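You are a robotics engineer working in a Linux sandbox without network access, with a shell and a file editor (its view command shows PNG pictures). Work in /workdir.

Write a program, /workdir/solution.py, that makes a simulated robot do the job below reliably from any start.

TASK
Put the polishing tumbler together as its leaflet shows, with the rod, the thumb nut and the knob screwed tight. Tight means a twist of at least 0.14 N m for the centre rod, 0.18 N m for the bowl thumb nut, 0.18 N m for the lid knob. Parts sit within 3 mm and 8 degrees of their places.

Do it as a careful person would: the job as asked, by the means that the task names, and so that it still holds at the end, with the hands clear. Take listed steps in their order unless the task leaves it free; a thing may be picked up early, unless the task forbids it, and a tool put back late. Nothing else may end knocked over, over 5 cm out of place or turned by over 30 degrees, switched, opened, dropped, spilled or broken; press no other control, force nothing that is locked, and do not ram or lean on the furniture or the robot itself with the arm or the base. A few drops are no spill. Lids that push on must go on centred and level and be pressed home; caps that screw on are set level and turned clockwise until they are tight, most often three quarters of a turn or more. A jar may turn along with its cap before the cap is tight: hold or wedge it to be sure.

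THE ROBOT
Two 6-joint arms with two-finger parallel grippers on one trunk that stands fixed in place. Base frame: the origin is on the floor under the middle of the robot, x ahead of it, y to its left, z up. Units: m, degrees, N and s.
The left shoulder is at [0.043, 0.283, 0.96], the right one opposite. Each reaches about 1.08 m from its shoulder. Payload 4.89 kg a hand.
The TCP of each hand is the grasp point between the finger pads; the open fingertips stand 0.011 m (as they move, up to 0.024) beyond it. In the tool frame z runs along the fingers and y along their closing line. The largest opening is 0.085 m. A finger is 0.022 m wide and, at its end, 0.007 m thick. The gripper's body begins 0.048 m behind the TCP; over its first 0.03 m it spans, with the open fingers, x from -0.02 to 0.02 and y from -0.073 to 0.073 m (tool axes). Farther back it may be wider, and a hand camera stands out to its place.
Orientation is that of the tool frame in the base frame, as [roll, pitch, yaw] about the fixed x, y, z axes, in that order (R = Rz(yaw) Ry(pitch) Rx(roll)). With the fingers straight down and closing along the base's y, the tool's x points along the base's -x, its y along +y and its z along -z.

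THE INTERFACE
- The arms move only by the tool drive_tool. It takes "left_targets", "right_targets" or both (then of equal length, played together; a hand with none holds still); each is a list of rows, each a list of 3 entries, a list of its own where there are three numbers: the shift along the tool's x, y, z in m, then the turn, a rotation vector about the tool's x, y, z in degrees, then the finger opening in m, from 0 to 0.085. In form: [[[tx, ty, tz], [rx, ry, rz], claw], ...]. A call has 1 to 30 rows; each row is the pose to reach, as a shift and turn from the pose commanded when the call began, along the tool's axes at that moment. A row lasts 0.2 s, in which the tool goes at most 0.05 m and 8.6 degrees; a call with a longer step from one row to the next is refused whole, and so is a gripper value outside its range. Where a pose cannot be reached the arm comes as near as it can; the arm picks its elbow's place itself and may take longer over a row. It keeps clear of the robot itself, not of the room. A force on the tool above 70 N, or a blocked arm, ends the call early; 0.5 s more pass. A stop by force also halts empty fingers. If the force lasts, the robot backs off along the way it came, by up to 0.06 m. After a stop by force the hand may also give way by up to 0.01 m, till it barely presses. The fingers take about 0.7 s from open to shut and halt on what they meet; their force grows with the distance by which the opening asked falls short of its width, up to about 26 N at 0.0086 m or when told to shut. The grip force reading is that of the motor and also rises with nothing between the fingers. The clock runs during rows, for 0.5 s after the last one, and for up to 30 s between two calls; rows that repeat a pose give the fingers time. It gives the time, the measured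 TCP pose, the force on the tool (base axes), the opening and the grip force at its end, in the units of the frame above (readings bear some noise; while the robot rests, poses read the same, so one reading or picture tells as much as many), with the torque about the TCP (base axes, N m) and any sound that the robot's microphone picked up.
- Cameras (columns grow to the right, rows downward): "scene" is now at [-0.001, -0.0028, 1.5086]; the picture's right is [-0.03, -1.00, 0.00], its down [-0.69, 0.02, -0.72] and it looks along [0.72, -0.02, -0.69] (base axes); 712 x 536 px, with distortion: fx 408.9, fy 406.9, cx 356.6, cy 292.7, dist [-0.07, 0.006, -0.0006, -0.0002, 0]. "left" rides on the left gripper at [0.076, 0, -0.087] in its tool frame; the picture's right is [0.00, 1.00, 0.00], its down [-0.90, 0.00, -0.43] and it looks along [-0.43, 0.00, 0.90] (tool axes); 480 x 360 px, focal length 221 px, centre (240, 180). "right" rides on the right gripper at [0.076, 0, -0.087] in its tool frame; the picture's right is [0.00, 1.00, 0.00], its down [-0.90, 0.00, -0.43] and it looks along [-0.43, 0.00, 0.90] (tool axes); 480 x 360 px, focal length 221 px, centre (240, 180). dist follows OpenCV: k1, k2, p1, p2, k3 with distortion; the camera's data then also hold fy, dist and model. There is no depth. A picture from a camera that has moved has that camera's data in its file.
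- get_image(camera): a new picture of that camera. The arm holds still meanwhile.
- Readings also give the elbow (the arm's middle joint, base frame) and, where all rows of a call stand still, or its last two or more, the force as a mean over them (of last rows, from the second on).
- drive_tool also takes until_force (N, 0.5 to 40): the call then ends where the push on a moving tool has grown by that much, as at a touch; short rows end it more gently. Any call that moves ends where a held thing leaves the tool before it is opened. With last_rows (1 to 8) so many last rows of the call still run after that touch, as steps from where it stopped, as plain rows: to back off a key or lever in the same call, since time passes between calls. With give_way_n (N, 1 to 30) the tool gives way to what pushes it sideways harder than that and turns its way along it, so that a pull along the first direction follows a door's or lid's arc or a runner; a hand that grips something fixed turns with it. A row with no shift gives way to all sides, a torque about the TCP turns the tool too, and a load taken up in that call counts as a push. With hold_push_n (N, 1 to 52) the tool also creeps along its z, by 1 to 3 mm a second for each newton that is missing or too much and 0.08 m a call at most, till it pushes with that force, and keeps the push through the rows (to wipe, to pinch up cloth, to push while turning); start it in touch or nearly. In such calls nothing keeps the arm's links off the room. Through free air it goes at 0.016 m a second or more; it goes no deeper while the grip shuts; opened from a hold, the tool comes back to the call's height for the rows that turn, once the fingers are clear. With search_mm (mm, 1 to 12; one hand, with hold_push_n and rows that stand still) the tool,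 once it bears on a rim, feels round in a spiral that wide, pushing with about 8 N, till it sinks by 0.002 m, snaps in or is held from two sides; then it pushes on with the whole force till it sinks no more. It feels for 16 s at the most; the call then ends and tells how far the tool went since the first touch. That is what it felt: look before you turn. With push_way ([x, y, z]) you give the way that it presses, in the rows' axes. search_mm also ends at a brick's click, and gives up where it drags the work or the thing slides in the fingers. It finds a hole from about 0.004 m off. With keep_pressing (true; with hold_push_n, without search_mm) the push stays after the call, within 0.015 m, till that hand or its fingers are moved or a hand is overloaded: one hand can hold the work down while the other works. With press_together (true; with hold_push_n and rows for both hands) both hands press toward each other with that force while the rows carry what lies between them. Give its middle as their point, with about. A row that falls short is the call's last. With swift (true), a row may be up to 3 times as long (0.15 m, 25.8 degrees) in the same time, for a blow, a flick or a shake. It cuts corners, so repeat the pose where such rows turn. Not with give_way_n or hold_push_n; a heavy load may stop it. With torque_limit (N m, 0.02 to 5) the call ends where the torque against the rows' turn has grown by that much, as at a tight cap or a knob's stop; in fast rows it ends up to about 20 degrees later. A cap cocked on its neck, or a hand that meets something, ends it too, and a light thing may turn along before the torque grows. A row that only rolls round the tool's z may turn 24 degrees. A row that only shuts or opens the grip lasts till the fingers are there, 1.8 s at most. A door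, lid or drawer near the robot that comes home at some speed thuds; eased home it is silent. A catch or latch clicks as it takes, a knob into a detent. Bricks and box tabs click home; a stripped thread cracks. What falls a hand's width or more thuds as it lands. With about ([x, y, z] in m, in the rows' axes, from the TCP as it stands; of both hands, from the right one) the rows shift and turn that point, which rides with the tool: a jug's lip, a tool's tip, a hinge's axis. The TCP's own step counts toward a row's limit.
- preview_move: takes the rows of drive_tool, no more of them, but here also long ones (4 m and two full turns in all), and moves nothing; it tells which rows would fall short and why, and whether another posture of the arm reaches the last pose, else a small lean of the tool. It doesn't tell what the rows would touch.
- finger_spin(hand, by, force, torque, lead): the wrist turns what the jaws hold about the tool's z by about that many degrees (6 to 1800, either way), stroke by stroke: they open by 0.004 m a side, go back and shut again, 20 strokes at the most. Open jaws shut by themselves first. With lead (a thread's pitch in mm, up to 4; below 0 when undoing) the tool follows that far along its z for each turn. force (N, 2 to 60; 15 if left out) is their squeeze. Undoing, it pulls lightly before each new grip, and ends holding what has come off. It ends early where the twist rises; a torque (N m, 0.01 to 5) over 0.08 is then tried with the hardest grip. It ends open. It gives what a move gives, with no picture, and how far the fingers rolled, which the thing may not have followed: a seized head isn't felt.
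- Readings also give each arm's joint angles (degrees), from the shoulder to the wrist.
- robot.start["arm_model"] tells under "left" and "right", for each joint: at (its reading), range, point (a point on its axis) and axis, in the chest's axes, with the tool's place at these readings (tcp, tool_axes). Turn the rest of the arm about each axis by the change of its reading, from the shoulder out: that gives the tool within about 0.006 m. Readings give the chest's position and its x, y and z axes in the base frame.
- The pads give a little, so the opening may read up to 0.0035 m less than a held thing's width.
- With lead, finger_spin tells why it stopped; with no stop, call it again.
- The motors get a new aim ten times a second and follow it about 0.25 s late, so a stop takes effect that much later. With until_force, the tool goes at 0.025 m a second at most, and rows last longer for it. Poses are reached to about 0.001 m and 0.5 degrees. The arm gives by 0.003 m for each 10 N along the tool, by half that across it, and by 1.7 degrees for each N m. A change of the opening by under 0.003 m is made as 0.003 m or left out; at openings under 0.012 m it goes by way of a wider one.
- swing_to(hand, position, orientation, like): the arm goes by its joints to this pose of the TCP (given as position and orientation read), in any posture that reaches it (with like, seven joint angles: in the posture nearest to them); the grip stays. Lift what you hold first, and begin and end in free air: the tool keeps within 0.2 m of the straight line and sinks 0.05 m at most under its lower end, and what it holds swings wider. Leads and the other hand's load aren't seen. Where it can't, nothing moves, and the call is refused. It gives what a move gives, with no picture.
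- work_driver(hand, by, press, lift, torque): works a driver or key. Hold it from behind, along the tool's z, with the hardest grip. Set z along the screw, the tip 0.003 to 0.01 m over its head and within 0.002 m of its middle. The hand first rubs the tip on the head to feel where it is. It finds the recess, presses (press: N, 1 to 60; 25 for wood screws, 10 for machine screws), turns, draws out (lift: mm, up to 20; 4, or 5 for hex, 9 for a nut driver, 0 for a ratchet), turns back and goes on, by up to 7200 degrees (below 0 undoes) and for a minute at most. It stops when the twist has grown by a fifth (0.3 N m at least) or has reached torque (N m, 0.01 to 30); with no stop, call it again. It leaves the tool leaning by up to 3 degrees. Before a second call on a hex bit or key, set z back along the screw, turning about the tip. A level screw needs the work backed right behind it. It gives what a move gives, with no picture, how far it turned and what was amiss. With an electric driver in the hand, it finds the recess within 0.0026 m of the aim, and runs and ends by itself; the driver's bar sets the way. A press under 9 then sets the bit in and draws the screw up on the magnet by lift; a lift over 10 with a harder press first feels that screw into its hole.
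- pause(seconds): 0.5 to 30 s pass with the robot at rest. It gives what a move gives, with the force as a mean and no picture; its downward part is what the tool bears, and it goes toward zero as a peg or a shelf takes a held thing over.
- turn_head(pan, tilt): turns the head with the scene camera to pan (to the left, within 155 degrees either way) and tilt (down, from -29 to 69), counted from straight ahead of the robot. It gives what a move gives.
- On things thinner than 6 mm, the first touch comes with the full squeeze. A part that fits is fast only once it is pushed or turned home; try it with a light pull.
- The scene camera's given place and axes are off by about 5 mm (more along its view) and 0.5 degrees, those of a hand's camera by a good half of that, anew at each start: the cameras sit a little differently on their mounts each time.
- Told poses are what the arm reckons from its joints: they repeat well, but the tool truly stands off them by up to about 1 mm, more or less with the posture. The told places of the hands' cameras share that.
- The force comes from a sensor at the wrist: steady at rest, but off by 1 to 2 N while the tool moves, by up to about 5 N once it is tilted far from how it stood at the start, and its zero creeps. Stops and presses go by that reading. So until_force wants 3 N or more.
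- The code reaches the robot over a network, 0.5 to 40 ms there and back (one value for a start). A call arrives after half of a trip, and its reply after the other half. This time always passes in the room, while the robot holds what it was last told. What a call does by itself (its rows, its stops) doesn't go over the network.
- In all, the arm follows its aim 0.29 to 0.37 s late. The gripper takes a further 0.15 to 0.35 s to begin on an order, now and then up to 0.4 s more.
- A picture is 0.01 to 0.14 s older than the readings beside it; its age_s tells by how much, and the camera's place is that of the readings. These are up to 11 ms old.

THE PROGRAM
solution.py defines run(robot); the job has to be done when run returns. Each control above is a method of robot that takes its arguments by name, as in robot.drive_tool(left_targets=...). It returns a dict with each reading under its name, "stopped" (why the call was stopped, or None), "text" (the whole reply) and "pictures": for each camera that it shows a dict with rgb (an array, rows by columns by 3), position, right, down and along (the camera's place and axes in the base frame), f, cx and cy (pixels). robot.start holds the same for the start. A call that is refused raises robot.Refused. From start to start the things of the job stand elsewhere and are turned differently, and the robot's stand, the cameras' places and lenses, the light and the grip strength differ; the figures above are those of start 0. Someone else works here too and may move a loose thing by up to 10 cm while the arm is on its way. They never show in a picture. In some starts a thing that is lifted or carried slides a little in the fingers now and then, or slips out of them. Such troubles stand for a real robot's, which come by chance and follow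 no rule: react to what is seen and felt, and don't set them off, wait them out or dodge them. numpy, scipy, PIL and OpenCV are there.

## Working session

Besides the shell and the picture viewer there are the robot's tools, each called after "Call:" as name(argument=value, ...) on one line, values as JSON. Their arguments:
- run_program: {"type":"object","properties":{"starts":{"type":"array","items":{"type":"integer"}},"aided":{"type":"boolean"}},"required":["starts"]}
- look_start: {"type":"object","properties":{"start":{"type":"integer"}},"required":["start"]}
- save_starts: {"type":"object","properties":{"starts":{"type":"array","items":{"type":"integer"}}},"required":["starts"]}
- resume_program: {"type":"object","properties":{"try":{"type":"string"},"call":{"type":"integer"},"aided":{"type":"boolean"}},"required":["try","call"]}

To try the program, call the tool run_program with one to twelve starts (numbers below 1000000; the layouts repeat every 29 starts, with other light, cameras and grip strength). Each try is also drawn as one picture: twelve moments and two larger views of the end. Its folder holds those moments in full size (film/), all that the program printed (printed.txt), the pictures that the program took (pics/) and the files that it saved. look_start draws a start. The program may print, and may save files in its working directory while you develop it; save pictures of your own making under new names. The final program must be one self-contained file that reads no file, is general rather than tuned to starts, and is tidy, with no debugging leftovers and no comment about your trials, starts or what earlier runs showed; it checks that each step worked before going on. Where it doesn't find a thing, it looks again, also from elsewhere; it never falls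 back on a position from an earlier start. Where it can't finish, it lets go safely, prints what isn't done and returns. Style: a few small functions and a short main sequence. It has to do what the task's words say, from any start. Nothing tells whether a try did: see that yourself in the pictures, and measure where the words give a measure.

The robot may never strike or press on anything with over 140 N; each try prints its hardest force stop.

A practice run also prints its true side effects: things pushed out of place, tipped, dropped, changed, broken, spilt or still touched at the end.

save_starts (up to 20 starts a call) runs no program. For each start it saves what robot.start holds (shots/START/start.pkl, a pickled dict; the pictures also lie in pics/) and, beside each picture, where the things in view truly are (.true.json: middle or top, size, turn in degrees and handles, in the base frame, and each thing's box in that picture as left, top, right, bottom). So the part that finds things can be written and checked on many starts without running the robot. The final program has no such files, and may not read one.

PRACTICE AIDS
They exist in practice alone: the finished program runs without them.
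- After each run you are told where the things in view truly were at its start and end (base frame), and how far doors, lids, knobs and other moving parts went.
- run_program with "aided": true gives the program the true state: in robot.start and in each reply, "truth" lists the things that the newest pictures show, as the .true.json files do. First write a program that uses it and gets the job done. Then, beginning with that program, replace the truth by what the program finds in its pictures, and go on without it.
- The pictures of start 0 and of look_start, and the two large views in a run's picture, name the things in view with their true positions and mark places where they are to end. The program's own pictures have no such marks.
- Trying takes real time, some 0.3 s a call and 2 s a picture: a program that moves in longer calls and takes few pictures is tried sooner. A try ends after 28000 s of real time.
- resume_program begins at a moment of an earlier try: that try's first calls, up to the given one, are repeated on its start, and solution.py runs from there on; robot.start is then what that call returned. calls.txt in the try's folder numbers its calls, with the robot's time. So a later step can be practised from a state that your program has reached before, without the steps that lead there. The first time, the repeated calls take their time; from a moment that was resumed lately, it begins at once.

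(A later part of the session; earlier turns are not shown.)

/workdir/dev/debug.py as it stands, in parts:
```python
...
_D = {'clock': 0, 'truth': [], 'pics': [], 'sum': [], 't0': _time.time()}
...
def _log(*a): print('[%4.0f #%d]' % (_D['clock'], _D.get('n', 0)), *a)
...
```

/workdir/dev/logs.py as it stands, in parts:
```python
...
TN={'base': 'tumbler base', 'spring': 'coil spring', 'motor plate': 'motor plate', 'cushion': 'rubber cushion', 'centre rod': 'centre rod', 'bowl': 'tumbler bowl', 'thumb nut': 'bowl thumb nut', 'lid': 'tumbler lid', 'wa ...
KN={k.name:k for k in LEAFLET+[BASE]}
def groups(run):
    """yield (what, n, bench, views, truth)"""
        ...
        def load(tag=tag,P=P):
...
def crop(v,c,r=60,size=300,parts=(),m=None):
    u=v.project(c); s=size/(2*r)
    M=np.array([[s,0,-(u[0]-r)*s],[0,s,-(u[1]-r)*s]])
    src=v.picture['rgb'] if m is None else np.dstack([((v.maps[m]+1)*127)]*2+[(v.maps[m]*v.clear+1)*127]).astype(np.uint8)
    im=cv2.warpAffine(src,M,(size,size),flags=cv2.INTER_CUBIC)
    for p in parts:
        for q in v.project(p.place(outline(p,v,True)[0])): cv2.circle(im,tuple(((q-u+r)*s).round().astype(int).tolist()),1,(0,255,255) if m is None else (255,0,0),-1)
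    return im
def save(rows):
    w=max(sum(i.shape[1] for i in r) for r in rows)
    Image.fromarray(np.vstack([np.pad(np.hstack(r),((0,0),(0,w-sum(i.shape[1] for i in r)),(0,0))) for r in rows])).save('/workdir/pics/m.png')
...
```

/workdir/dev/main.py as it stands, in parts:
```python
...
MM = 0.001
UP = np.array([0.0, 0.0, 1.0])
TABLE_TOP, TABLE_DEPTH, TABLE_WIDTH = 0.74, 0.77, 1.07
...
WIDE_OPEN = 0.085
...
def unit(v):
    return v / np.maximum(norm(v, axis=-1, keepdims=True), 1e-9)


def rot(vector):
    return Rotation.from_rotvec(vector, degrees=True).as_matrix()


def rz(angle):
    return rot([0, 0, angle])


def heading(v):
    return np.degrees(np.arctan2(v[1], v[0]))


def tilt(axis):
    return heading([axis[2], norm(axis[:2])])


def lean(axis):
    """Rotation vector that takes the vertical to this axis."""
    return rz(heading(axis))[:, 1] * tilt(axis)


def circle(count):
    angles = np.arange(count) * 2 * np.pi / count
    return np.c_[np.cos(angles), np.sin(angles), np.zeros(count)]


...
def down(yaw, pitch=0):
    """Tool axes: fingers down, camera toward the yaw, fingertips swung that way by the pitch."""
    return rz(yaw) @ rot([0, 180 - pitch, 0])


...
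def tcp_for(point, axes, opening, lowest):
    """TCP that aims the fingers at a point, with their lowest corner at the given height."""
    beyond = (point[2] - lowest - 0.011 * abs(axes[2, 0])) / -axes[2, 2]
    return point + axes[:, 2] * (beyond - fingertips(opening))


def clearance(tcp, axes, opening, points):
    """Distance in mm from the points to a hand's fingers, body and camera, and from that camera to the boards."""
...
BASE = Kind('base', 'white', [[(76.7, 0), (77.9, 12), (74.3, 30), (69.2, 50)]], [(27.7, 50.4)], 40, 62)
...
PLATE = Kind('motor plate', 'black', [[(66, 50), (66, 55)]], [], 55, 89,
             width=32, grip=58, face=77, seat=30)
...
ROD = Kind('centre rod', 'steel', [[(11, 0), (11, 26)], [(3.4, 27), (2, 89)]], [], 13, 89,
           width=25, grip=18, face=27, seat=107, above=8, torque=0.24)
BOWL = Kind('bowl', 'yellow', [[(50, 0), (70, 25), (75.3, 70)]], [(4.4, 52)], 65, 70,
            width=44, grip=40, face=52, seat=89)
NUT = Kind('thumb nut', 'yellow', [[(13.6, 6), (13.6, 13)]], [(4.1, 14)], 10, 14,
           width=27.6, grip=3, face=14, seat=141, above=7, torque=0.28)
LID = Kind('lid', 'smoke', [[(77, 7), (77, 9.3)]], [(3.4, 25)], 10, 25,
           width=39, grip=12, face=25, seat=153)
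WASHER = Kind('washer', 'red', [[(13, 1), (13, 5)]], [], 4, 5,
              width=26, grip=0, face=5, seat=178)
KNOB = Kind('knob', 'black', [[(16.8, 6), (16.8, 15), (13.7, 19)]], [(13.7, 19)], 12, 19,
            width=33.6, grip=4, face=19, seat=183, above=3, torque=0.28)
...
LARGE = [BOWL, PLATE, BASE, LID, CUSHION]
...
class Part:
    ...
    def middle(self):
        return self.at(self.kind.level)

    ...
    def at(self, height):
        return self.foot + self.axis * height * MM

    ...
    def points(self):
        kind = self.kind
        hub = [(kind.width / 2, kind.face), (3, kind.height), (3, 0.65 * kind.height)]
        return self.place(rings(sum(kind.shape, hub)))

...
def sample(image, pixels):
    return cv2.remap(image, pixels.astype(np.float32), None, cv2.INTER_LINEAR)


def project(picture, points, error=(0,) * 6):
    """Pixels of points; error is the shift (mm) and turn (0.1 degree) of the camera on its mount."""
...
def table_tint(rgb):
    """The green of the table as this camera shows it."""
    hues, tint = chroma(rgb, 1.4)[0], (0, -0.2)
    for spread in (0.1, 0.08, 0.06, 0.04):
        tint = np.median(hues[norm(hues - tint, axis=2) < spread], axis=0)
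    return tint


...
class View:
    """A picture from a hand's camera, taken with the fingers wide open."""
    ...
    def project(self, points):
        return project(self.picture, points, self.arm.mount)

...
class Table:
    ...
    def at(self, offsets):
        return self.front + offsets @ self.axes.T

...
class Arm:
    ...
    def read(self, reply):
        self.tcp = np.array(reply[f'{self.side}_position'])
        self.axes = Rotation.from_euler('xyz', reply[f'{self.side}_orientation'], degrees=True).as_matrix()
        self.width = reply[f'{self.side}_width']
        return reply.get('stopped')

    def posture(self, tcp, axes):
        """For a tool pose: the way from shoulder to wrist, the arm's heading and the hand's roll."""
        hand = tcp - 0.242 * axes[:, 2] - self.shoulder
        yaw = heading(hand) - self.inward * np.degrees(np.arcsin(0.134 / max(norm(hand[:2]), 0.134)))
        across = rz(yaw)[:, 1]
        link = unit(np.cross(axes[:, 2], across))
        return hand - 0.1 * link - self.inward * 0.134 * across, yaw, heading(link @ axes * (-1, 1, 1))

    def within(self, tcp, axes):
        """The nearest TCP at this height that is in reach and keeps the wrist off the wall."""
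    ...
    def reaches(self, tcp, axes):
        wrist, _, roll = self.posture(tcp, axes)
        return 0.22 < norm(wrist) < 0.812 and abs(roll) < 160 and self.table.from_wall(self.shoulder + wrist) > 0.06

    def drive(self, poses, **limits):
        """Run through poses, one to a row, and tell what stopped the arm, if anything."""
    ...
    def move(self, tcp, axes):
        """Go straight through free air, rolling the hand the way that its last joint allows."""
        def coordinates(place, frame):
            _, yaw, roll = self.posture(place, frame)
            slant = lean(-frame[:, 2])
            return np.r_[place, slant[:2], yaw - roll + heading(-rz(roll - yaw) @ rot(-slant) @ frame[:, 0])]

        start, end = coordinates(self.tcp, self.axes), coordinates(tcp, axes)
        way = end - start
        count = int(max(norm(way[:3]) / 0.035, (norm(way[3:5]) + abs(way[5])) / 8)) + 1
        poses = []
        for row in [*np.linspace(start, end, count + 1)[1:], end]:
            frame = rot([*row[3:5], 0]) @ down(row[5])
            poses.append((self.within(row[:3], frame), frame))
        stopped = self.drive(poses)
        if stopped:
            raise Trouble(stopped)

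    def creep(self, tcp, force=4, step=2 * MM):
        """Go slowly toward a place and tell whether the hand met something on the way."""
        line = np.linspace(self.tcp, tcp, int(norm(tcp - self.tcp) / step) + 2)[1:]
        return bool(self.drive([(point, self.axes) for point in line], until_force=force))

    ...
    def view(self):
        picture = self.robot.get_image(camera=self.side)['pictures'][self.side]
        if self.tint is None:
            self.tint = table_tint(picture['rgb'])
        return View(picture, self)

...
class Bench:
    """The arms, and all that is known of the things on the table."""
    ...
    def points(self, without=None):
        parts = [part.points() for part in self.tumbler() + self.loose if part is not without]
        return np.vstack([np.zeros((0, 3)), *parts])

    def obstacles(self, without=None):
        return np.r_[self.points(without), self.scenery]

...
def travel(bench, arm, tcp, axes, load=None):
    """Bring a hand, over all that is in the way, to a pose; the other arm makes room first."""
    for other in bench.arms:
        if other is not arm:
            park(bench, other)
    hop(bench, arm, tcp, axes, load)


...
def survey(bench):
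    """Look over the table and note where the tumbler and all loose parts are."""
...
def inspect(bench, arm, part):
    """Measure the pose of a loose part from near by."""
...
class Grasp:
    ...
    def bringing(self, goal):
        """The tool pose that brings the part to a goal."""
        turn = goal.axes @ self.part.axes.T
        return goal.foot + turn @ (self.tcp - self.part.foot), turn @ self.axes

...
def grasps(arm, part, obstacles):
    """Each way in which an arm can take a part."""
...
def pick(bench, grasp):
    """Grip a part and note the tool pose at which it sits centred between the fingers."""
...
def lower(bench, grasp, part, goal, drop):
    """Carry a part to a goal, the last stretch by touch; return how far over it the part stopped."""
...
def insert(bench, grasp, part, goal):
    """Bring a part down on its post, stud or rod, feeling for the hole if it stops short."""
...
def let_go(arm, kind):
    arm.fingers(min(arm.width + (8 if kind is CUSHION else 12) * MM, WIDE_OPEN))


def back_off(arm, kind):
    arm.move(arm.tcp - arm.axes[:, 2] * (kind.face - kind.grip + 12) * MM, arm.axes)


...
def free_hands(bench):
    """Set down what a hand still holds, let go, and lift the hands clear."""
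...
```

View /workdir/pics/m.png

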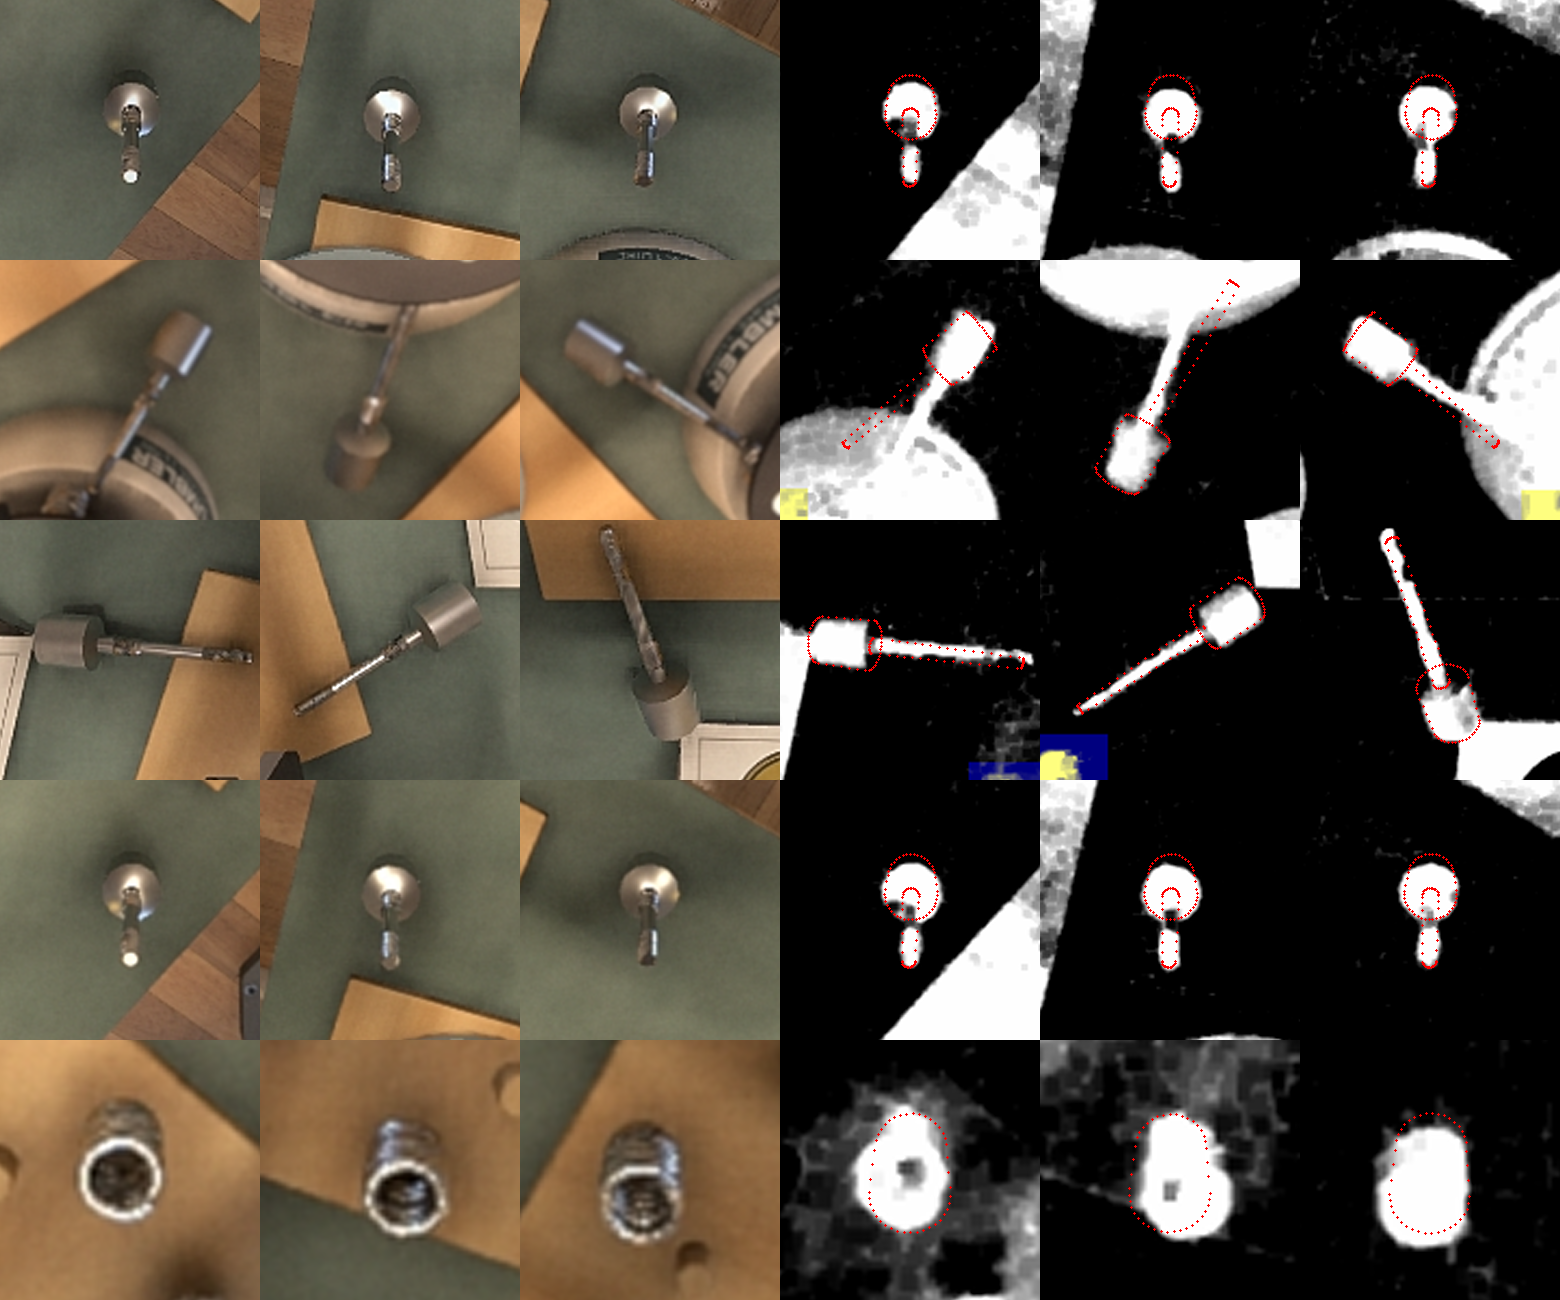

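```bash
cd /workdir && cat > dev/t11.py <<'EOF'
from logs import *
class R: start=pickle.load(open('shots/0/start.pkl','rb'))
rng=np.random.default_rng(int(sys.argv[1]))
def fam(arm,part,obs):
    kind=ROD; floor=max(part.middle[2]-0.0125,TABLE_TOP); out={}
    def test(name,aim,axes,width,lowest,op=0.037):
        if axes[2,2]>-0.5: return
        tcp=tcp_for(aim,axes,width*MM,lowest); t=tilt(-axes[:,2])
        if t>56 or not (arm.reaches(tcp,axes) and arm.reaches(tcp+0.03*UP,axes)) or (t>25 and abs(arm.posture(tcp,axes)[2])>120): return
        out[name]=max(out.get(name,-1),clearance(tcp,axes,op,obs))
    for pitch,spin in product(range(-144,145,6),np.add.outer([0,180],range(-24,25,8)).ravel()):
        axes=rot(lean(part.axis))@down(heading(part.axis)+spin,pitch)
        for name,h,w,op in (('a',13,25,.035),('b',50,6,.018),('b',70,6,.018)):
            aim=part.at(h); lowest=max(aim[2]-0.007,floor+0.0012+abs(axes[2,1])*(op/2+0.005))
            if lowest<aim[2]-0.002: test(name,aim,axes,w,lowest,op)
    for pitch,sp in product(range(-54,55,6),(90,-90,75,105,-75,-105)):
        axes=down(heading(part.axis)+sp,pitch); aim=part.at(13)
        test('c',aim,axes,27,aim[2]-5*MM*axes[2,2]-0.011*abs(axes[2,0]),0.04)
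    return out
for s in (29,32,34,36,37,42,31,4):
    b=Bench(R); b.table,foot,b.scenery,b.spots,L=pickle.load(open(f'dev/bench{s}.pkl','rb'))
    for a in b.arms: a.table=b.table
    b.base=Part(BASE,foot,UP); b.loose=[Part(KN[n],f,a) for n,f,a in L]; b.done=6
    rod=[p for p in b.loose if p.kind is ROD][0]; obs=b.obstacles(rod); c=rod.at(44.5)
    o=[]
    for i in range(9):
        while True:
            ax=rz(rng.uniform(0,360))[:,0]; p=Part(ROD,c+np.r_[rng.normal(0,0.012,2),0]-ax*0.0445,ax) if i or sys.argv[1]!='0' else rod
            if cdist(p.points(),obs).min()>0.008: break
        r=fam(b.arms[1],p,obs); o.append('%4.0f:%-9s'%(heading(p.axis),''.join('%s%d'%(k,v) for k,v in sorted(r.items()))))
    print(s,' '.join(o),flush=True)
EOF
export OMP_NUM_THREADS=1; (python3 dev/t11.py 0 > /tmp/a.txt 2>&1 & python3 dev/t11.py 1 > /tmp/b.txt 2>&1; wait); cat /tmp/a.txt /tmp/b.txt
```

```text
Still running in the background as job /tmp/bash_jobs.1000/5513348f0795 (pid 3031).
```

```bash
cat /tmp/a.txt /tmp/b.txt; top -bn1 | head -12
```

```text
29 -127:a0b0c0      97:a29b12c25  -67:a1b19c0    -97:a0b22c0    -66:a13b30c4    12:a0b9c0     -49:a11b27c0   152:a0b20     -119:a0b1c0   
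32 -153:a30b30c0    -1:a30b30c30 -126:a29b30c30   49:a30b30c30  112:a30b30     -24:a27b30     116:a30b30     141:a30b30    -136:a30b30c0 
34  -21:a30b30      86:a30b30c30  121:a30b30     -73:a20b30c30  146:a30b30    -151:a30b30c0    72:a30b30c30   38:a24b30c30  159:a27b24   
36  179:a19b14     -18:a3b19c25   179:a21b16     149:a30b29     -24:a0b30c8    -26:a10b30c17  -49:a18b30c0    54:a24b13c30  -64:a28b30c0 
37  -66:a30b30c22  -28:a30b30c30  159:a30b26     -96:a30b30c14 -101:a30b30c30 -175:a30b30     -57:a30b30c21  155:a30b18      93:a30b30c30
42  -68:a30c24      45:a30b29c30 -161:a23b30     104:a30b29c24 -134:a9b30c-1  -161:a19b24      52:a30b30c0    16:a30b21c-1  -61:a30b30c23
29  -18:a0b0       -62:a14b17c0    10:a1b4       119:a13b22     163:a0b0        73:a14b1c18   101:b0c15      -14:a0b0       100:a28b11c20
32   42:a30b30c30 -139:a30b30c0  -170:a30b30    -129:a30b30c30   94:a30b30c30 -176:a30b30     -65:a30b30c23   69:a30b30c30   29:a30b30c30
34  -44:a26b30c30    3:a30b30c26  -59:a26b30c30 -130:a30b30c14   54:a30b30c30  152:a25b30    -118:a30b30c30  -41:a25b30c29  -83:a21b30c30
36   23:a21b17c30  135:a30b30c29   64:a30b19c30   94:a30b30c30 -132:a11b28c29 -125:a0b22c5   -132:a1b15c11  -164:a18b21c30   88:a30b30c29
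37   93:a30b30c30   46:a30b30c30 -121:a30b30c30  -58:a30b30c30  161:a30b30      73:a30b30c30  113:a30b30c30  -81:a30b30c25 -145:a30b30c30
42 -180:a18b30      77:a30b30c30  -77:a30b30c19 -171:a5b30      145:a20b30      45:a30b17c0   141:a8b30      140:a30b30    -110:a30b30c0 
31  142:a30b15c30   -4:a26b18c30 -179:a21b30c30  -10:a27b29c30  159:a21b8c30   -54:a15b30c30   10:a20b5c29   172:a29b30c30 -143:a9b30c19 
4   90:a30b30c30 -166:a30b30c30 -140:a30b30c30 -117:a30b30c30  -17:a30b30c30   52:a30b30c30   48:a30b30c30   69:a30b30c30  -15:a30b30c30
top - 02:57:49 up  3:32,  0 users,  load average: 1.00, 0.97, 0.68
Tasks: 83 total, 2 running, 81 sleep, 0 d-sleep, 0 stopped, 0 zombie
%Cpu(s): 47.6 us,  0.0 sy,  0.0 ni, 50.0 id,  2.4 wa,  0.0 hi,  0.0 si,  0.0 st 
MiB Mem :   3984.7 total,   3658.1 free,    373.9 used,    153.5 buff/cache     
MiB Swap:      0.0 total,      0.0 free,      0.0 used.   3610.8 avail Mem 

  PID USER      PR  NI    VIRT    RES    SHR S  %CPU  %MEM     TIME+ COMMAND
 3035 agent     20   0  425552 116388  49640 R  99.1   2.9  14:59.86 python3.13
    1 root      10 -10   65396  13320  10196 S   0.0   0.3   0:32.88 process_a+
    2 root      20   0       0      0      0 S   0.0   0.0   0:00.00 kthreadd
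    3 root      20   0       0      0      0 S   0.0   0.0   0:00.00 pool_work+
    4 root       0 -20       0      0      0 I   0.0   0.0   0:00.00 kworker/R+
```

```bash
cd /workdir && kill -- -$(cat /tmp/bash_jobs.1000/5513348f0795/pid); python3 dev/logs.py 010_start3:411:28 010_start3:431:28 010_start3:504:28 010_start3:481:28; python3 - <<'EOF'
import sys; sys.path.insert(0,'dev')
from logs import *
class R: start=pickle.load(open('shots/0/start.pkl','rb'))
row=[]
for s in (34,37,4):
    D=pickle.load(open(f'runs/009_start{s}/views.pkl','rb')); b=Bench(R); a=b.arms[1]; a.tint=table_tint(D['survey'][-1]['rgb'])
    for t,P in D['close']:
        if t['name']=='lid knob': row+=[crop(View(p,a),np.array(t['centre']),28,260) for p in P[:2]]
Image.fromarray(np.vstack([np.array(Image.open('pics/m.png')),np.hstack(row)])).save('pics/m.png')
EOF
```

```text
(no output)
```

View /workdir/pics/m.png

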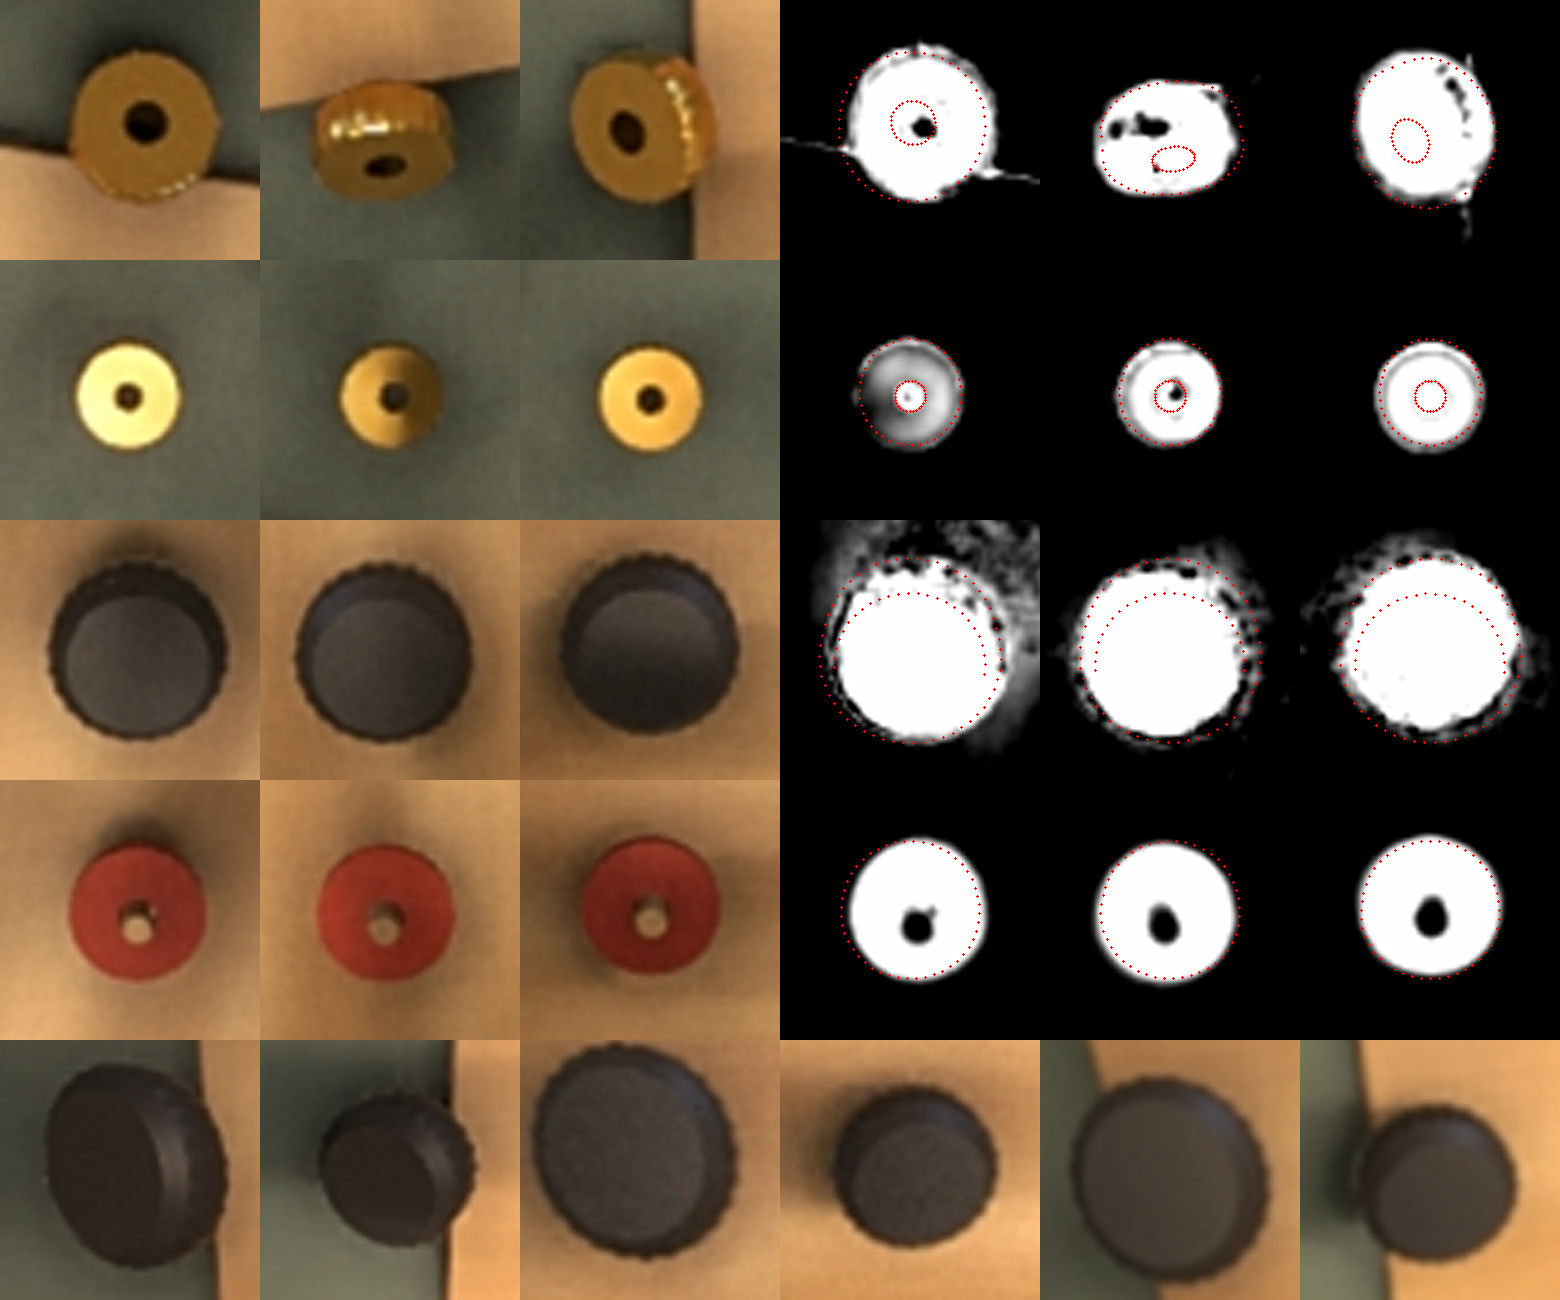

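```bash
cd /workdir && cat > dev/exp1.py <<'EOF'

def _exp(robot):
    b = Bench(robot); survey(b); L, R = b.arms
    for kind in (NUT, KNOB, WASHER, LID, BOWL, PLATE):
        part = [p for p in b.loose if p.kind is kind][0]
        arm, eye = (L, R) if kind is PLATE else (R, L)
        try:
            inspect(b, arm, part)
            g = min(grasps(arm, part, b.obstacles(part)), key=lambda g: g.cost); pick(b, g)
            foot = np.array([0.68, -0.12 * arm.inward, 1.08 - kind.grip * MM / 2])
            goal = min((Part(kind, foot, UP, t) for t in range(0, 360, 10)), key=lambda p: norm(g.bringing(p)[1] - down(-90 * arm.inward)))
            travel(b, arm, *g.bringing(goal), part)
            for pitch in (113, 90):
                axes = down(90 * eye.inward, pitch)
                eye.opening = WIDE_OPEN
                tcp = goal.at(kind.grip / 2) - axes @ np.array([0.005, 0, 0.1]) * (1.4 if kind in LARGE else 0.8)
                eye.move(tcp + (0, -0.05 * eye.inward, 0), axes); eye.move(tcp, axes)
                _D['tag'] = ('side ' + kind.name, None); eye.view()
            _log('SIDE', kind.name, list(goal.foot))
            eye.move(tcp + (0, -0.1 * eye.inward, 0), axes)
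            lower(b, g, part, part, 0.03); let_go(arm, kind); back_off(arm, kind)
        except Trouble as e:
            print(e); free_hands(b)
_run = _exp
EOF
cat dev/main.py dev/debug.py dev/exp1.py > solution.py
```

```text
(no output)
```

Call:
run_program(starts=[8], aided=true)

```text
start 8: the program ran to its end; ended at 85 s after 43 calls; force stops 0; side effects: tumbler nut is still touched; picture: runs/011_start8/film.png
truly, at the start (base frame, m): tumbler base middle [0.852, -0.088, 0.771], turned -81.0 degrees; coil spring middle [0.706, 0.047, 0.748], turned 4.0 degrees; coil spring middle [0.76, 0.042, 0.755], turned -34.0 degrees; coil spring middle [0.803, 0.135, 0.763], turned 124.0 degrees; coil spring middle [0.846, 0.059, 0.748], turned -170.0 degrees; motor plate middle [0.871, 0.255, 0.792], turned -84.0 degrees; rubber cushion middle [0.702, 0.238, 0.762], turned -84.0 degrees; tumbler bowl middle [0.875, -0.28, 0.783], turned -90.0 degrees; tumbler lid middle [0.695, -0.28, 0.76], turned -90.0 degrees; lid washer middle [0.655, -0.425, 0.758], turned -90.0 degrees; centre rod middle [1.01, -0.421, 0.752], turned 27.0 degrees; bowl thumb nut middle [0.714, -0.384, 0.755], turned 91.0 degrees; lid knob middle [0.763, -0.43, 0.757], turned 66.0 degrees; spring board middle [0.791, 0.207, 0.752], turned -84.0 degrees; bowl board middle [0.785, -0.33, 0.754], turned -90.0 degrees
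truly, at the end (base frame, m): tumbler base middle [0.852, -0.088, 0.771], turned -81.0 degrees; coil spring middle [0.706, 0.047, 0.748], turned 4.0 degrees; coil spring middle [0.76, 0.042, 0.755], turned -34.0 degrees; coil spring middle [0.803, 0.135, 0.763], turned 124.0 degrees; coil spring middle [0.846, 0.059, 0.748], turned -170.0 degrees; motor plate middle [0.871, 0.255, 0.792], turned -84.0 degrees; rubber cushion middle [0.702, 0.238, 0.762], turned -84.0 degrees; tumbler bowl middle [0.875, -0.28, 0.783], turned -90.0 degrees; tumbler lid middle [0.695, -0.28, 0.76], turned -90.0 degrees; lid washer middle [0.655, -0.425, 0.758], turned -90.0 degrees; centre rod middle [1.01, -0.421, 0.752], turned 27.0 degrees; bowl thumb nut middle [0.679, -0.12, 1.082], turned 81.0 degrees; lid knob middle [0.763, -0.43, 0.757], turned 67.0 degrees; spring board middle [0.791, 0.207, 0.752], turned -84.0 degrees; bowl board middle [0.785, -0.33, 0.754], turned -90.0 degrees
                                                                                                                                                                                                                                                                                                                                                                                                                                                                                                                                                                                                                                                                                                                                                                                                                                                                                                                                                                                                                                                                                                                                                                                                                                                                                                                                                                                                                                                               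                                                                                                                                                                                                                                                                                                                                                                                                                                                                                                                                                                                                                                                                                                                                                                                                                                                                                                                                                                                                                                                                                                               
SUM t=84 real=77 EXC
```

```bash
cd /workdir && grep -v survey runs/011_start8/printed.txt | cut -c1-250 | head -n 24
```

```text
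[  50 #26] inspect right thumb nut at [ 714.4 -384.5   11.6] tilt 0 hd 0 turn 0.0 sc 0.70 | ERR [ 0.4 -0.5  3.6] tilt 0 turn 46
[  50 #26]   pick tool tilt 0 roll 66 width 28 cost 20
[  58 #30]   gripped w 27.6
[  63 #33]   in hand thumb nut at [ 679.8 -120.2  339.3] tilt 0 hd -40 turn 80.1 sc 0.70 | ERR [-0.2 -0.2  4.3] tilt 0 turn 36 tool tilt 0 yaw -85 w 27.6
[  68 #34]       l drive_tool [] [634.8  66.4 322.2] F [0.1, -7.1, -2.4] w 85.2 left hand out of reach, approached as far as the arm can: row 22 (row 22: joint 6 at its end (1 is at the shoulder); short by 0.016 m and 6.0 degrees)
[  69 #35]       l drive_tool [] [639.   58.5 320.8] F [-0.1, -7.0, -2.2] w 85.2 left hand out of reach, approached as far as the arm can: row 1 (row 1: joint 6 at its end (1 is at the shoulder); short by 0.011 m and 4.0 degrees)
[  71 #37]       l drive_tool [] [679.6  10.5 344.1] F [0.3, -6.9, -2.7] w 85.2 
[  72 #39] SIDE thumb nut [np.float64(0.68), np.float64(-0.12), np.float64(1.0785)]
[  79 #40]       l drive_tool [] [680.5  24.8 344.8] F [0.3, -7.2, -2.1] w 85.2 
[  83 #41]       l drive_tool [] [679.6  59.5 344.6] F [0.3, -7.4, -1.9] w 85.2 
[  84 #42]       l drive_tool [] [669.2  71.3 344.7] F [1.0, -7.1, -0.8] w 85.2 left hand out of reach, approached as far as the arm can: row 3 (row 3: joint 6 at its end (1 is at the shoulder); short by 0.007 m and 7.0 degrees)
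Traceback (most recent call last):
  File "solution.py", line 980, in run
    try: _run(_Robot(robot))
         ~~~~^^^^^^^^^^^^^^^
  File "solution.py", line 1005, in _exp
    lower(b, g, part, part, 0.03); let_go(arm, kind); back_off(arm, kind)
    ~~~~~^^^^^^^^^^^^^^^^^^^^^^^^
  File "solution.py", line 954, in g
    try: r = f(*a, **k)
             ~^^^^^^^^^
  File "solution.py", line 775, in lower
    travel(bench, arm, tcp + drop * UP, axes, part)
    ~~~~~~^^^^^^^^^^^^^^^^^^^^^^^^^^^^^^^^^^^^^^^^^
```

```bash
cd /workdir && grep -i refused runs/011_start8/printed.txt | cut -c1-300 | head -n 2; python3 - <<'EOF'
import sys; sys.path.insert(0,'dev')
from logs import *
for what,name,k,load,T in groups('011_start8'):
    if what.startswith('side'): save([[v.picture['rgb'] for v in load()[1]]])
EOF
```

```text
Refused: row 1 steps farther than a row can; nothing moved
```

View /workdir/pics/m.png

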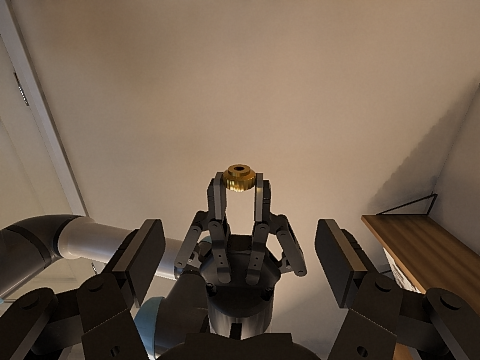

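```bash
cd /workdir && python3 - <<'EOF'
s=open('dev/main.py').read()
old=s[s.index("        poses = []\n        for row in [*np.linspace"):s.index("        stopped = self.drive(poses)\n        if stopped:\n            raise")]
s=s.replace(old,'''        poses, last = [], self.tcp
        for row in [*np.linspace(start, end, count + 1)[1:], end]:
            frame = rot([*row[3:5], 0]) @ down(row[5])
            place = self.within(row[:3], frame)
            poses += [(point, frame) for point in line(last, place, 0.045)]
            last = place
''')
s=s.replace('''        line = np.linspace(self.tcp, tcp, int(norm(tcp - self.tcp) / step) + 2)[1:]
        return bool(self.drive([(point, self.axes) for point in line], until_force=force))''','''        return bool(self.drive([(point, self.axes) for point in line(self.tcp, tcp, step)], until_force=force))''')
s=s.replace('''def circle(count):''','''def line(start, end, step):
    """Evenly spaced points after the start, up to the end."""
    return np.linspace(start, end, int(norm(end - start) / step) + 2)[1:]


def circle(count):''')
open('dev/main.py','w').write(s)
e=open('dev/exp1.py').read()
a=e.index("            for pitch in (113"); b=e.index("            lower(b")
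e=e[:a]+'''            axes = down(70 * eye.inward, 85); eye.opening = WIDE_OPEN
            tcp = goal.at(-10) - axes @ np.array([0.076, 0, -0.087]) - rz(70 * eye.inward)[:, 0] * (0.2 if kind in LARGE else 0.13)
            eye.move(tcp - axes[:, 2] * 0.1, axes); eye.move(tcp, axes)
            _D['tag'] = ('side ' + kind.name, None); eye.view()
            eye.move(tcp + (0.02 + kind.grip * MM / 2) * UP - axes[:, 2] * 0.01, axes); eye.view()
            eye.move(tcp - axes[:, 2] * 0.12, axes)
'''+e[b:]
open('dev/exp1.py','w').write(e)
EOF
cat dev/main.py dev/debug.py dev/exp1.py > solution.py
```

```text
(no output)
```

Call:
run_program(starts=[8], aided=true)

```text
start 8: the program ran to its end; ended at 314 s after 159 calls; force stops 0; side effects: none; picture: runs/012_start8/film.png
truly, at the start (base frame, m): tumbler base middle [0.852, -0.088, 0.771], turned -81.0 degrees; coil spring middle [0.706, 0.047, 0.748], turned 4.0 degrees; coil spring middle [0.76, 0.042, 0.755], turned -34.0 degrees; coil spring middle [0.803, 0.135, 0.763], turned 124.0 degrees; coil spring middle [0.846, 0.059, 0.748], turned -170.0 degrees; motor plate middle [0.871, 0.255, 0.792], turned -84.0 degrees; rubber cushion middle [0.702, 0.238, 0.762], turned -84.0 degrees; tumbler bowl middle [0.875, -0.28, 0.783], turned -90.0 degrees; tumbler lid middle [0.695, -0.28, 0.76], turned -90.0 degrees; lid washer middle [0.655, -0.425, 0.758], turned -90.0 degrees; centre rod middle [1.01, -0.421, 0.752], turned 27.0 degrees; bowl thumb nut middle [0.714, -0.384, 0.755], turned 91.0 degrees; lid knob middle [0.763, -0.43, 0.757], turned 66.0 degrees; spring board middle [0.791, 0.207, 0.752], turned -84.0 degrees; bowl board middle [0.785, -0.33, 0.754], turned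 -90.0 degrees
truly, at the end (base frame, m): tumbler base middle [0.852, -0.088, 0.771], turned -81.0 degrees; coil spring middle [0.706, 0.047, 0.748], turned 4.0 degrees; coil spring middle [0.76, 0.042, 0.755], turned -34.0 degrees; coil spring middle [0.803, 0.135, 0.763], turned 124.0 degrees; coil spring middle [0.846, 0.059, 0.748], turned -170.0 degrees; motor plate middle [0.871, 0.255, 0.792], turned -84.0 degrees; rubber cushion middle [0.702, 0.238, 0.762], turned -84.0 degrees; tumbler bowl middle [0.875, -0.28, 0.783], turned -90.0 degrees; tumbler lid middle [0.695, -0.279, 0.76], turned -90.0 degrees; lid washer middle [0.655, -0.425, 0.758], turned -88.0 degrees; centre rod middle [1.01, -0.421, 0.752], turned 27.0 degrees; bowl thumb nut middle [0.715, -0.383, 0.755], turned 91.0 degrees; lid knob middle [0.763, -0.43, 0.757], turned 66.0 degrees
                                                                                                                                                                                                                                                                                                                                                                                                                                                                                                                                                                                                                                                                                                                                                                                                                                                                                                                                                                                                                                                                                                                                                                                                                                                                                                                                                                                                                                                                                                                                                                              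                                                                                                                                                                                                                                                                                                                                                                                                                                                                                                                                                                                                                                                                                                                                                                                                                                                                                                                                                                                                 
SUM t=314 real=332
```

```bash
cd /workdir && python3 - <<'EOF'
import sys; sys.path.insert(0,'dev')
from logs import *
rows=[[],[]]
for what,name,k,load,T in groups('012_start8'):
    if what.startswith('side'):
        kind=KN[what[5:]]; V=load()[1]
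        t=[t for t in T if t['name']==TN[kind.name]][0]; foot=np.array(t['centre'])-UP*kind.height/2000
        print(kind.name,t)
        R=100 if kind in LARGE else 25
        for i,v in enumerate(V):
            side=unit(np.cross(foot-v.picture['position'],UP))
            z,x=np.mgrid[R*1.1:-R*0.4:240j,-R:R:320j]
            im=sample(v.picture['rgb'],v.project(foot+(x[...,None]*side+z[...,None]*UP)*MM)); im=(255*(im/255.)**0.6).astype(np.uint8)
            im[16::32,::32]=(0,255,255); im[17::32,::32]=(0,255,255); im[176,::4]=(255,0,0)
            rows[i].append(im)
save([rows[0][:3],rows[1][:3],rows[0][3:],rows[1][3:]])
EOF
```

```text
thumb nut {'name': 'bowl thumb nut', 'centre': [0.68, -0.119, 1.081], 'size': [0.028, 0.028, 0.014], 'yaw': 71.0, 'tilt': 0, 'foot_top_z': [1.074, 1.088]}
knob {'name': 'lid knob', 'centre': [0.679, -0.12, 1.083], 'size': [0.034, 0.034, 0.019], 'yaw': -4.0, 'tilt': 0, 'foot_top_z': [1.074, 1.093]}
lid {'name': 'tumbler lid', 'centre': [0.681, -0.118, 1.087], 'size': [0.154, 0.154, 0.025], 'yaw': 180.0, 'tilt': 0, 'foot_top_z': [1.074, 1.1]}
bowl {'name': 'tumbler bowl', 'centre': [0.679, -0.118, 1.096], 'size': [0.15, 0.15, 0.07], 'yaw': 180.0, 'tilt': 0, 'foot_top_z': [1.061, 1.132]}
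```

View /workdir/pics/m.png

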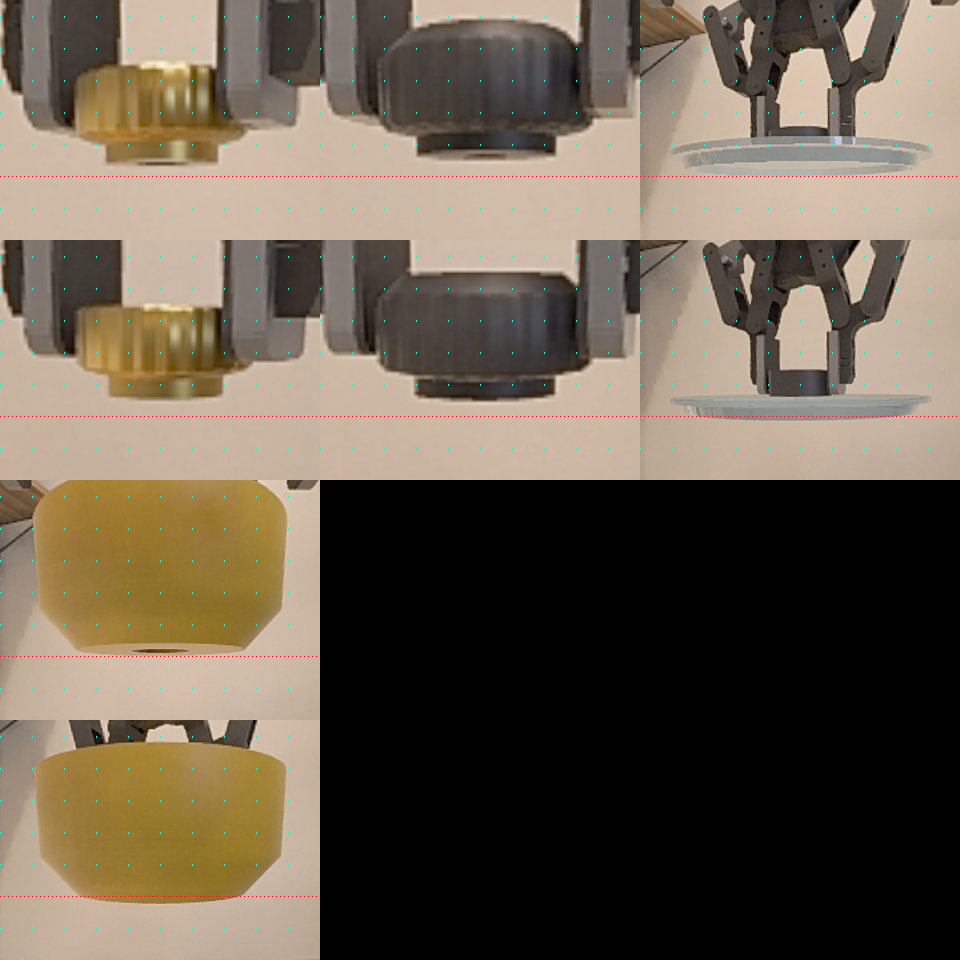

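```bash
cd /workdir && grep -v -e 'w 85.2 $' runs/012_start8/printed.txt | cut -c1-220 | grep -v -e 'survey spring' | head -n 50
```

```text
[  26 #18]   survey base at [855.5 -89.2   0. ] tilt 0 hd 0 turn 0.0 sc 0.00
[  26 #18]   survey bowl at [ 877.4 -281.5    7.7] tilt 0 hd 0 turn 0.0 sc 0.54
[  26 #18]   survey motor plate at [873.9 254.9   5.3] tilt 0 hd 0 turn 0.0 sc 0.85
[  26 #18]   survey lid at [ 698.  -281.6    8. ] tilt 0 hd 0 turn 0.0 sc 0.79
[  26 #18]   survey cushion at [704.5 238.4  16.3] tilt 0 hd 0 turn 0.0 sc 0.88
[  26 #18]   survey washer at [ 658.3 -426.7   14.6] tilt 0 hd 0 turn 0.0 sc 0.89
[  26 #18]   survey thumb nut at [ 721.9 -380.8   10.2] tilt 31 hd -135 turn 0.0 sc 0.67
[  26 #18]   survey knob at [ 771.8 -431.3    8.8] tilt 31 hd 180 turn 0.0 sc 0.84
[  26 #18]   survey centre rod at [ 994.3 -383.    13.4] tilt 91 hd -63 turn 0.0 sc 0.48
[  58 #28] inspect right thumb nut at [ 714.5 -384.4   11.9] tilt 0 hd 0 turn 0.0 sc 0.69 | ERR [ 0.5 -0.4  3.9] tilt 0 turn 46
[  58 #28]   pick tool tilt 0 roll 66 width 28 cost 20
[  67 #32]   gripped w 27.6
[  72 #35]   in hand thumb nut at [ 680.3 -119.6  338. ] tilt 0 hd 141 turn 70.0 sc 0.69 | ERR [ 0.3 -0.6  4. ] tilt 0 turn 26 tool tilt 0 yaw -95 w 27.6
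[  90 #45]   in hand thumb nut at [ 713.9 -383.9   41.9] tilt 0 hd 177 turn 0.2 sc 0.69 | ERR [-0.2 -0.9  3.9] tilt 0 turn 46 tool tilt 0 yaw -75 w 27.6
[  95 #46]       r drive_tool ['until_force'] [ 714.9 -384.9   38.1] F [0.4, -0.6, 1.3] w 27.6 stopped in row 18 (right hand): touch
[  95 #46]   lowered [ 0.2  0.1 -0.1]
[ 117 #58] inspect right knob at [ 763.4 -430.6   11.3] tilt 0 hd 0 turn 0.0 sc 0.61 | ERR [ 0.4 -0.6  3.8] tilt 0 turn 22
[ 117 #58]   pick tool tilt 0 roll 3 width 34 cost 14
[ 125 #62]   gripped w 33.6
[ 130 #65]   in hand knob at [ 678.9 -119.9  337.5] tilt 0 hd -175 turn 20.0 sc 0.61 | ERR [-0.2  0.1  3. ] tilt 0 turn 41 tool tilt 0 yaw -85 w 33.6
[ 148 #75]   in hand knob at [ 763.2 -430.1   41.6] tilt 0 hd -15 turn 89.9 sc 0.61 | ERR [ 0.2 -0.1  3.1] tilt 0 turn 21 tool tilt 0 yaw -15 w 33.6
[ 153 #76]       r drive_tool ['until_force'] [ 764.2 -430.7   38.2] F [0.3, -0.9, 1.4] w 33.6 stopped in row 19 (right hand): touch
[ 153 #76]   lowered [ 0.5 -0.   0. ]
[ 171 #86] inspect right washer at [ 655.6 -425.5   19. ] tilt 0 hd 0 turn 0.0 sc 0.82 | ERR [ 0.6 -0.5  3.5] tilt 0 turn 45
[ 171 #86]   pick tool tilt 0 roll 1 width 26 cost 10
the fingers missed the washer
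[ 178 #91]       r drive_tool ['until_force'] [ 655.2 -426.2   43.4] F [-0.4, -0.7, 1.0] w 20.8 stopped in row 3 (right hand): touch
[ 200 #102] inspect right lid at [ 697.1 -279.5    6.6] tilt 0 hd 0 turn 0.0 sc 0.52 | ERR [ 2.1 -0.5 -0.9] tilt 0 turn 45
[ 200 #102]   pick tool tilt 0 roll 1 width 39 cost 22
[ 207 #106]   gripped w 40.0
[ 212 #109]   in hand lid at [ 681.1 -119.7  333.9] tilt 0 hd 135 turn 89.9 sc 0.52 | ERR [ 0.  -1.7 -0.6] tilt 0 turn 45 tool tilt 0 yaw -90 w 40.0
[ 231 #119]   in hand lid at [ 696.5 -279.2   36.6] tilt 0 hd 45 turn 0.0 sc 0.52 | ERR [ 2.6 -0.1 -0.9] tilt 0 turn 45 tool tilt 0 yaw 0 w 40.0
[ 235 #120]       r drive_tool ['until_force'] [ 697.5 -279.    41. ] F [0.3, -0.9, 0.8] w 40.0 stopped in row 19 (right hand): touch
[ 235 #120]   lowered [0.3 0.5 0. ]
[ 254 #130] inspect right bowl at [ 877.2 -279.9    6.5] tilt 0 hd 0 turn 0.0 sc 0.58 | ERR [ 2.2 -0.9 -1.5] tilt 0 turn 45
[ 254 #130]   pick tool tilt 0 roll 0 width 44 cost 50
[ 262 #134]   gripped w 44.0
[ 267 #137]   in hand bowl at [ 679.5 -119.7  319.9] tilt 0 hd -153 turn 89.8 sc 0.58 | ERR [ 0.4 -1.7 -1.1] tilt 0 turn 45 tool tilt 0 yaw -90 w 44.0
[ 286 #147]   in hand bowl at [ 876.9 -280.5   36. ] tilt 0 hd 90 turn 0.0 sc 0.58 | ERR [ 1.9 -0.3 -1. ] tilt 0 turn 45 tool tilt 0 yaw 0 w 44.0
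[ 290 #148]       r drive_tool ['until_force'] [ 876.9 -280.2   67.4] F [0.0, 0.0, 0.8] w 44.0 stopped in row 17 (right hand): touch
[ 290 #148]   lowered [-0.2 -0.3  0. ]
the motor plate is not where it was
                                                                                                                                                                                                                            
SUM t=314 real=332 
```

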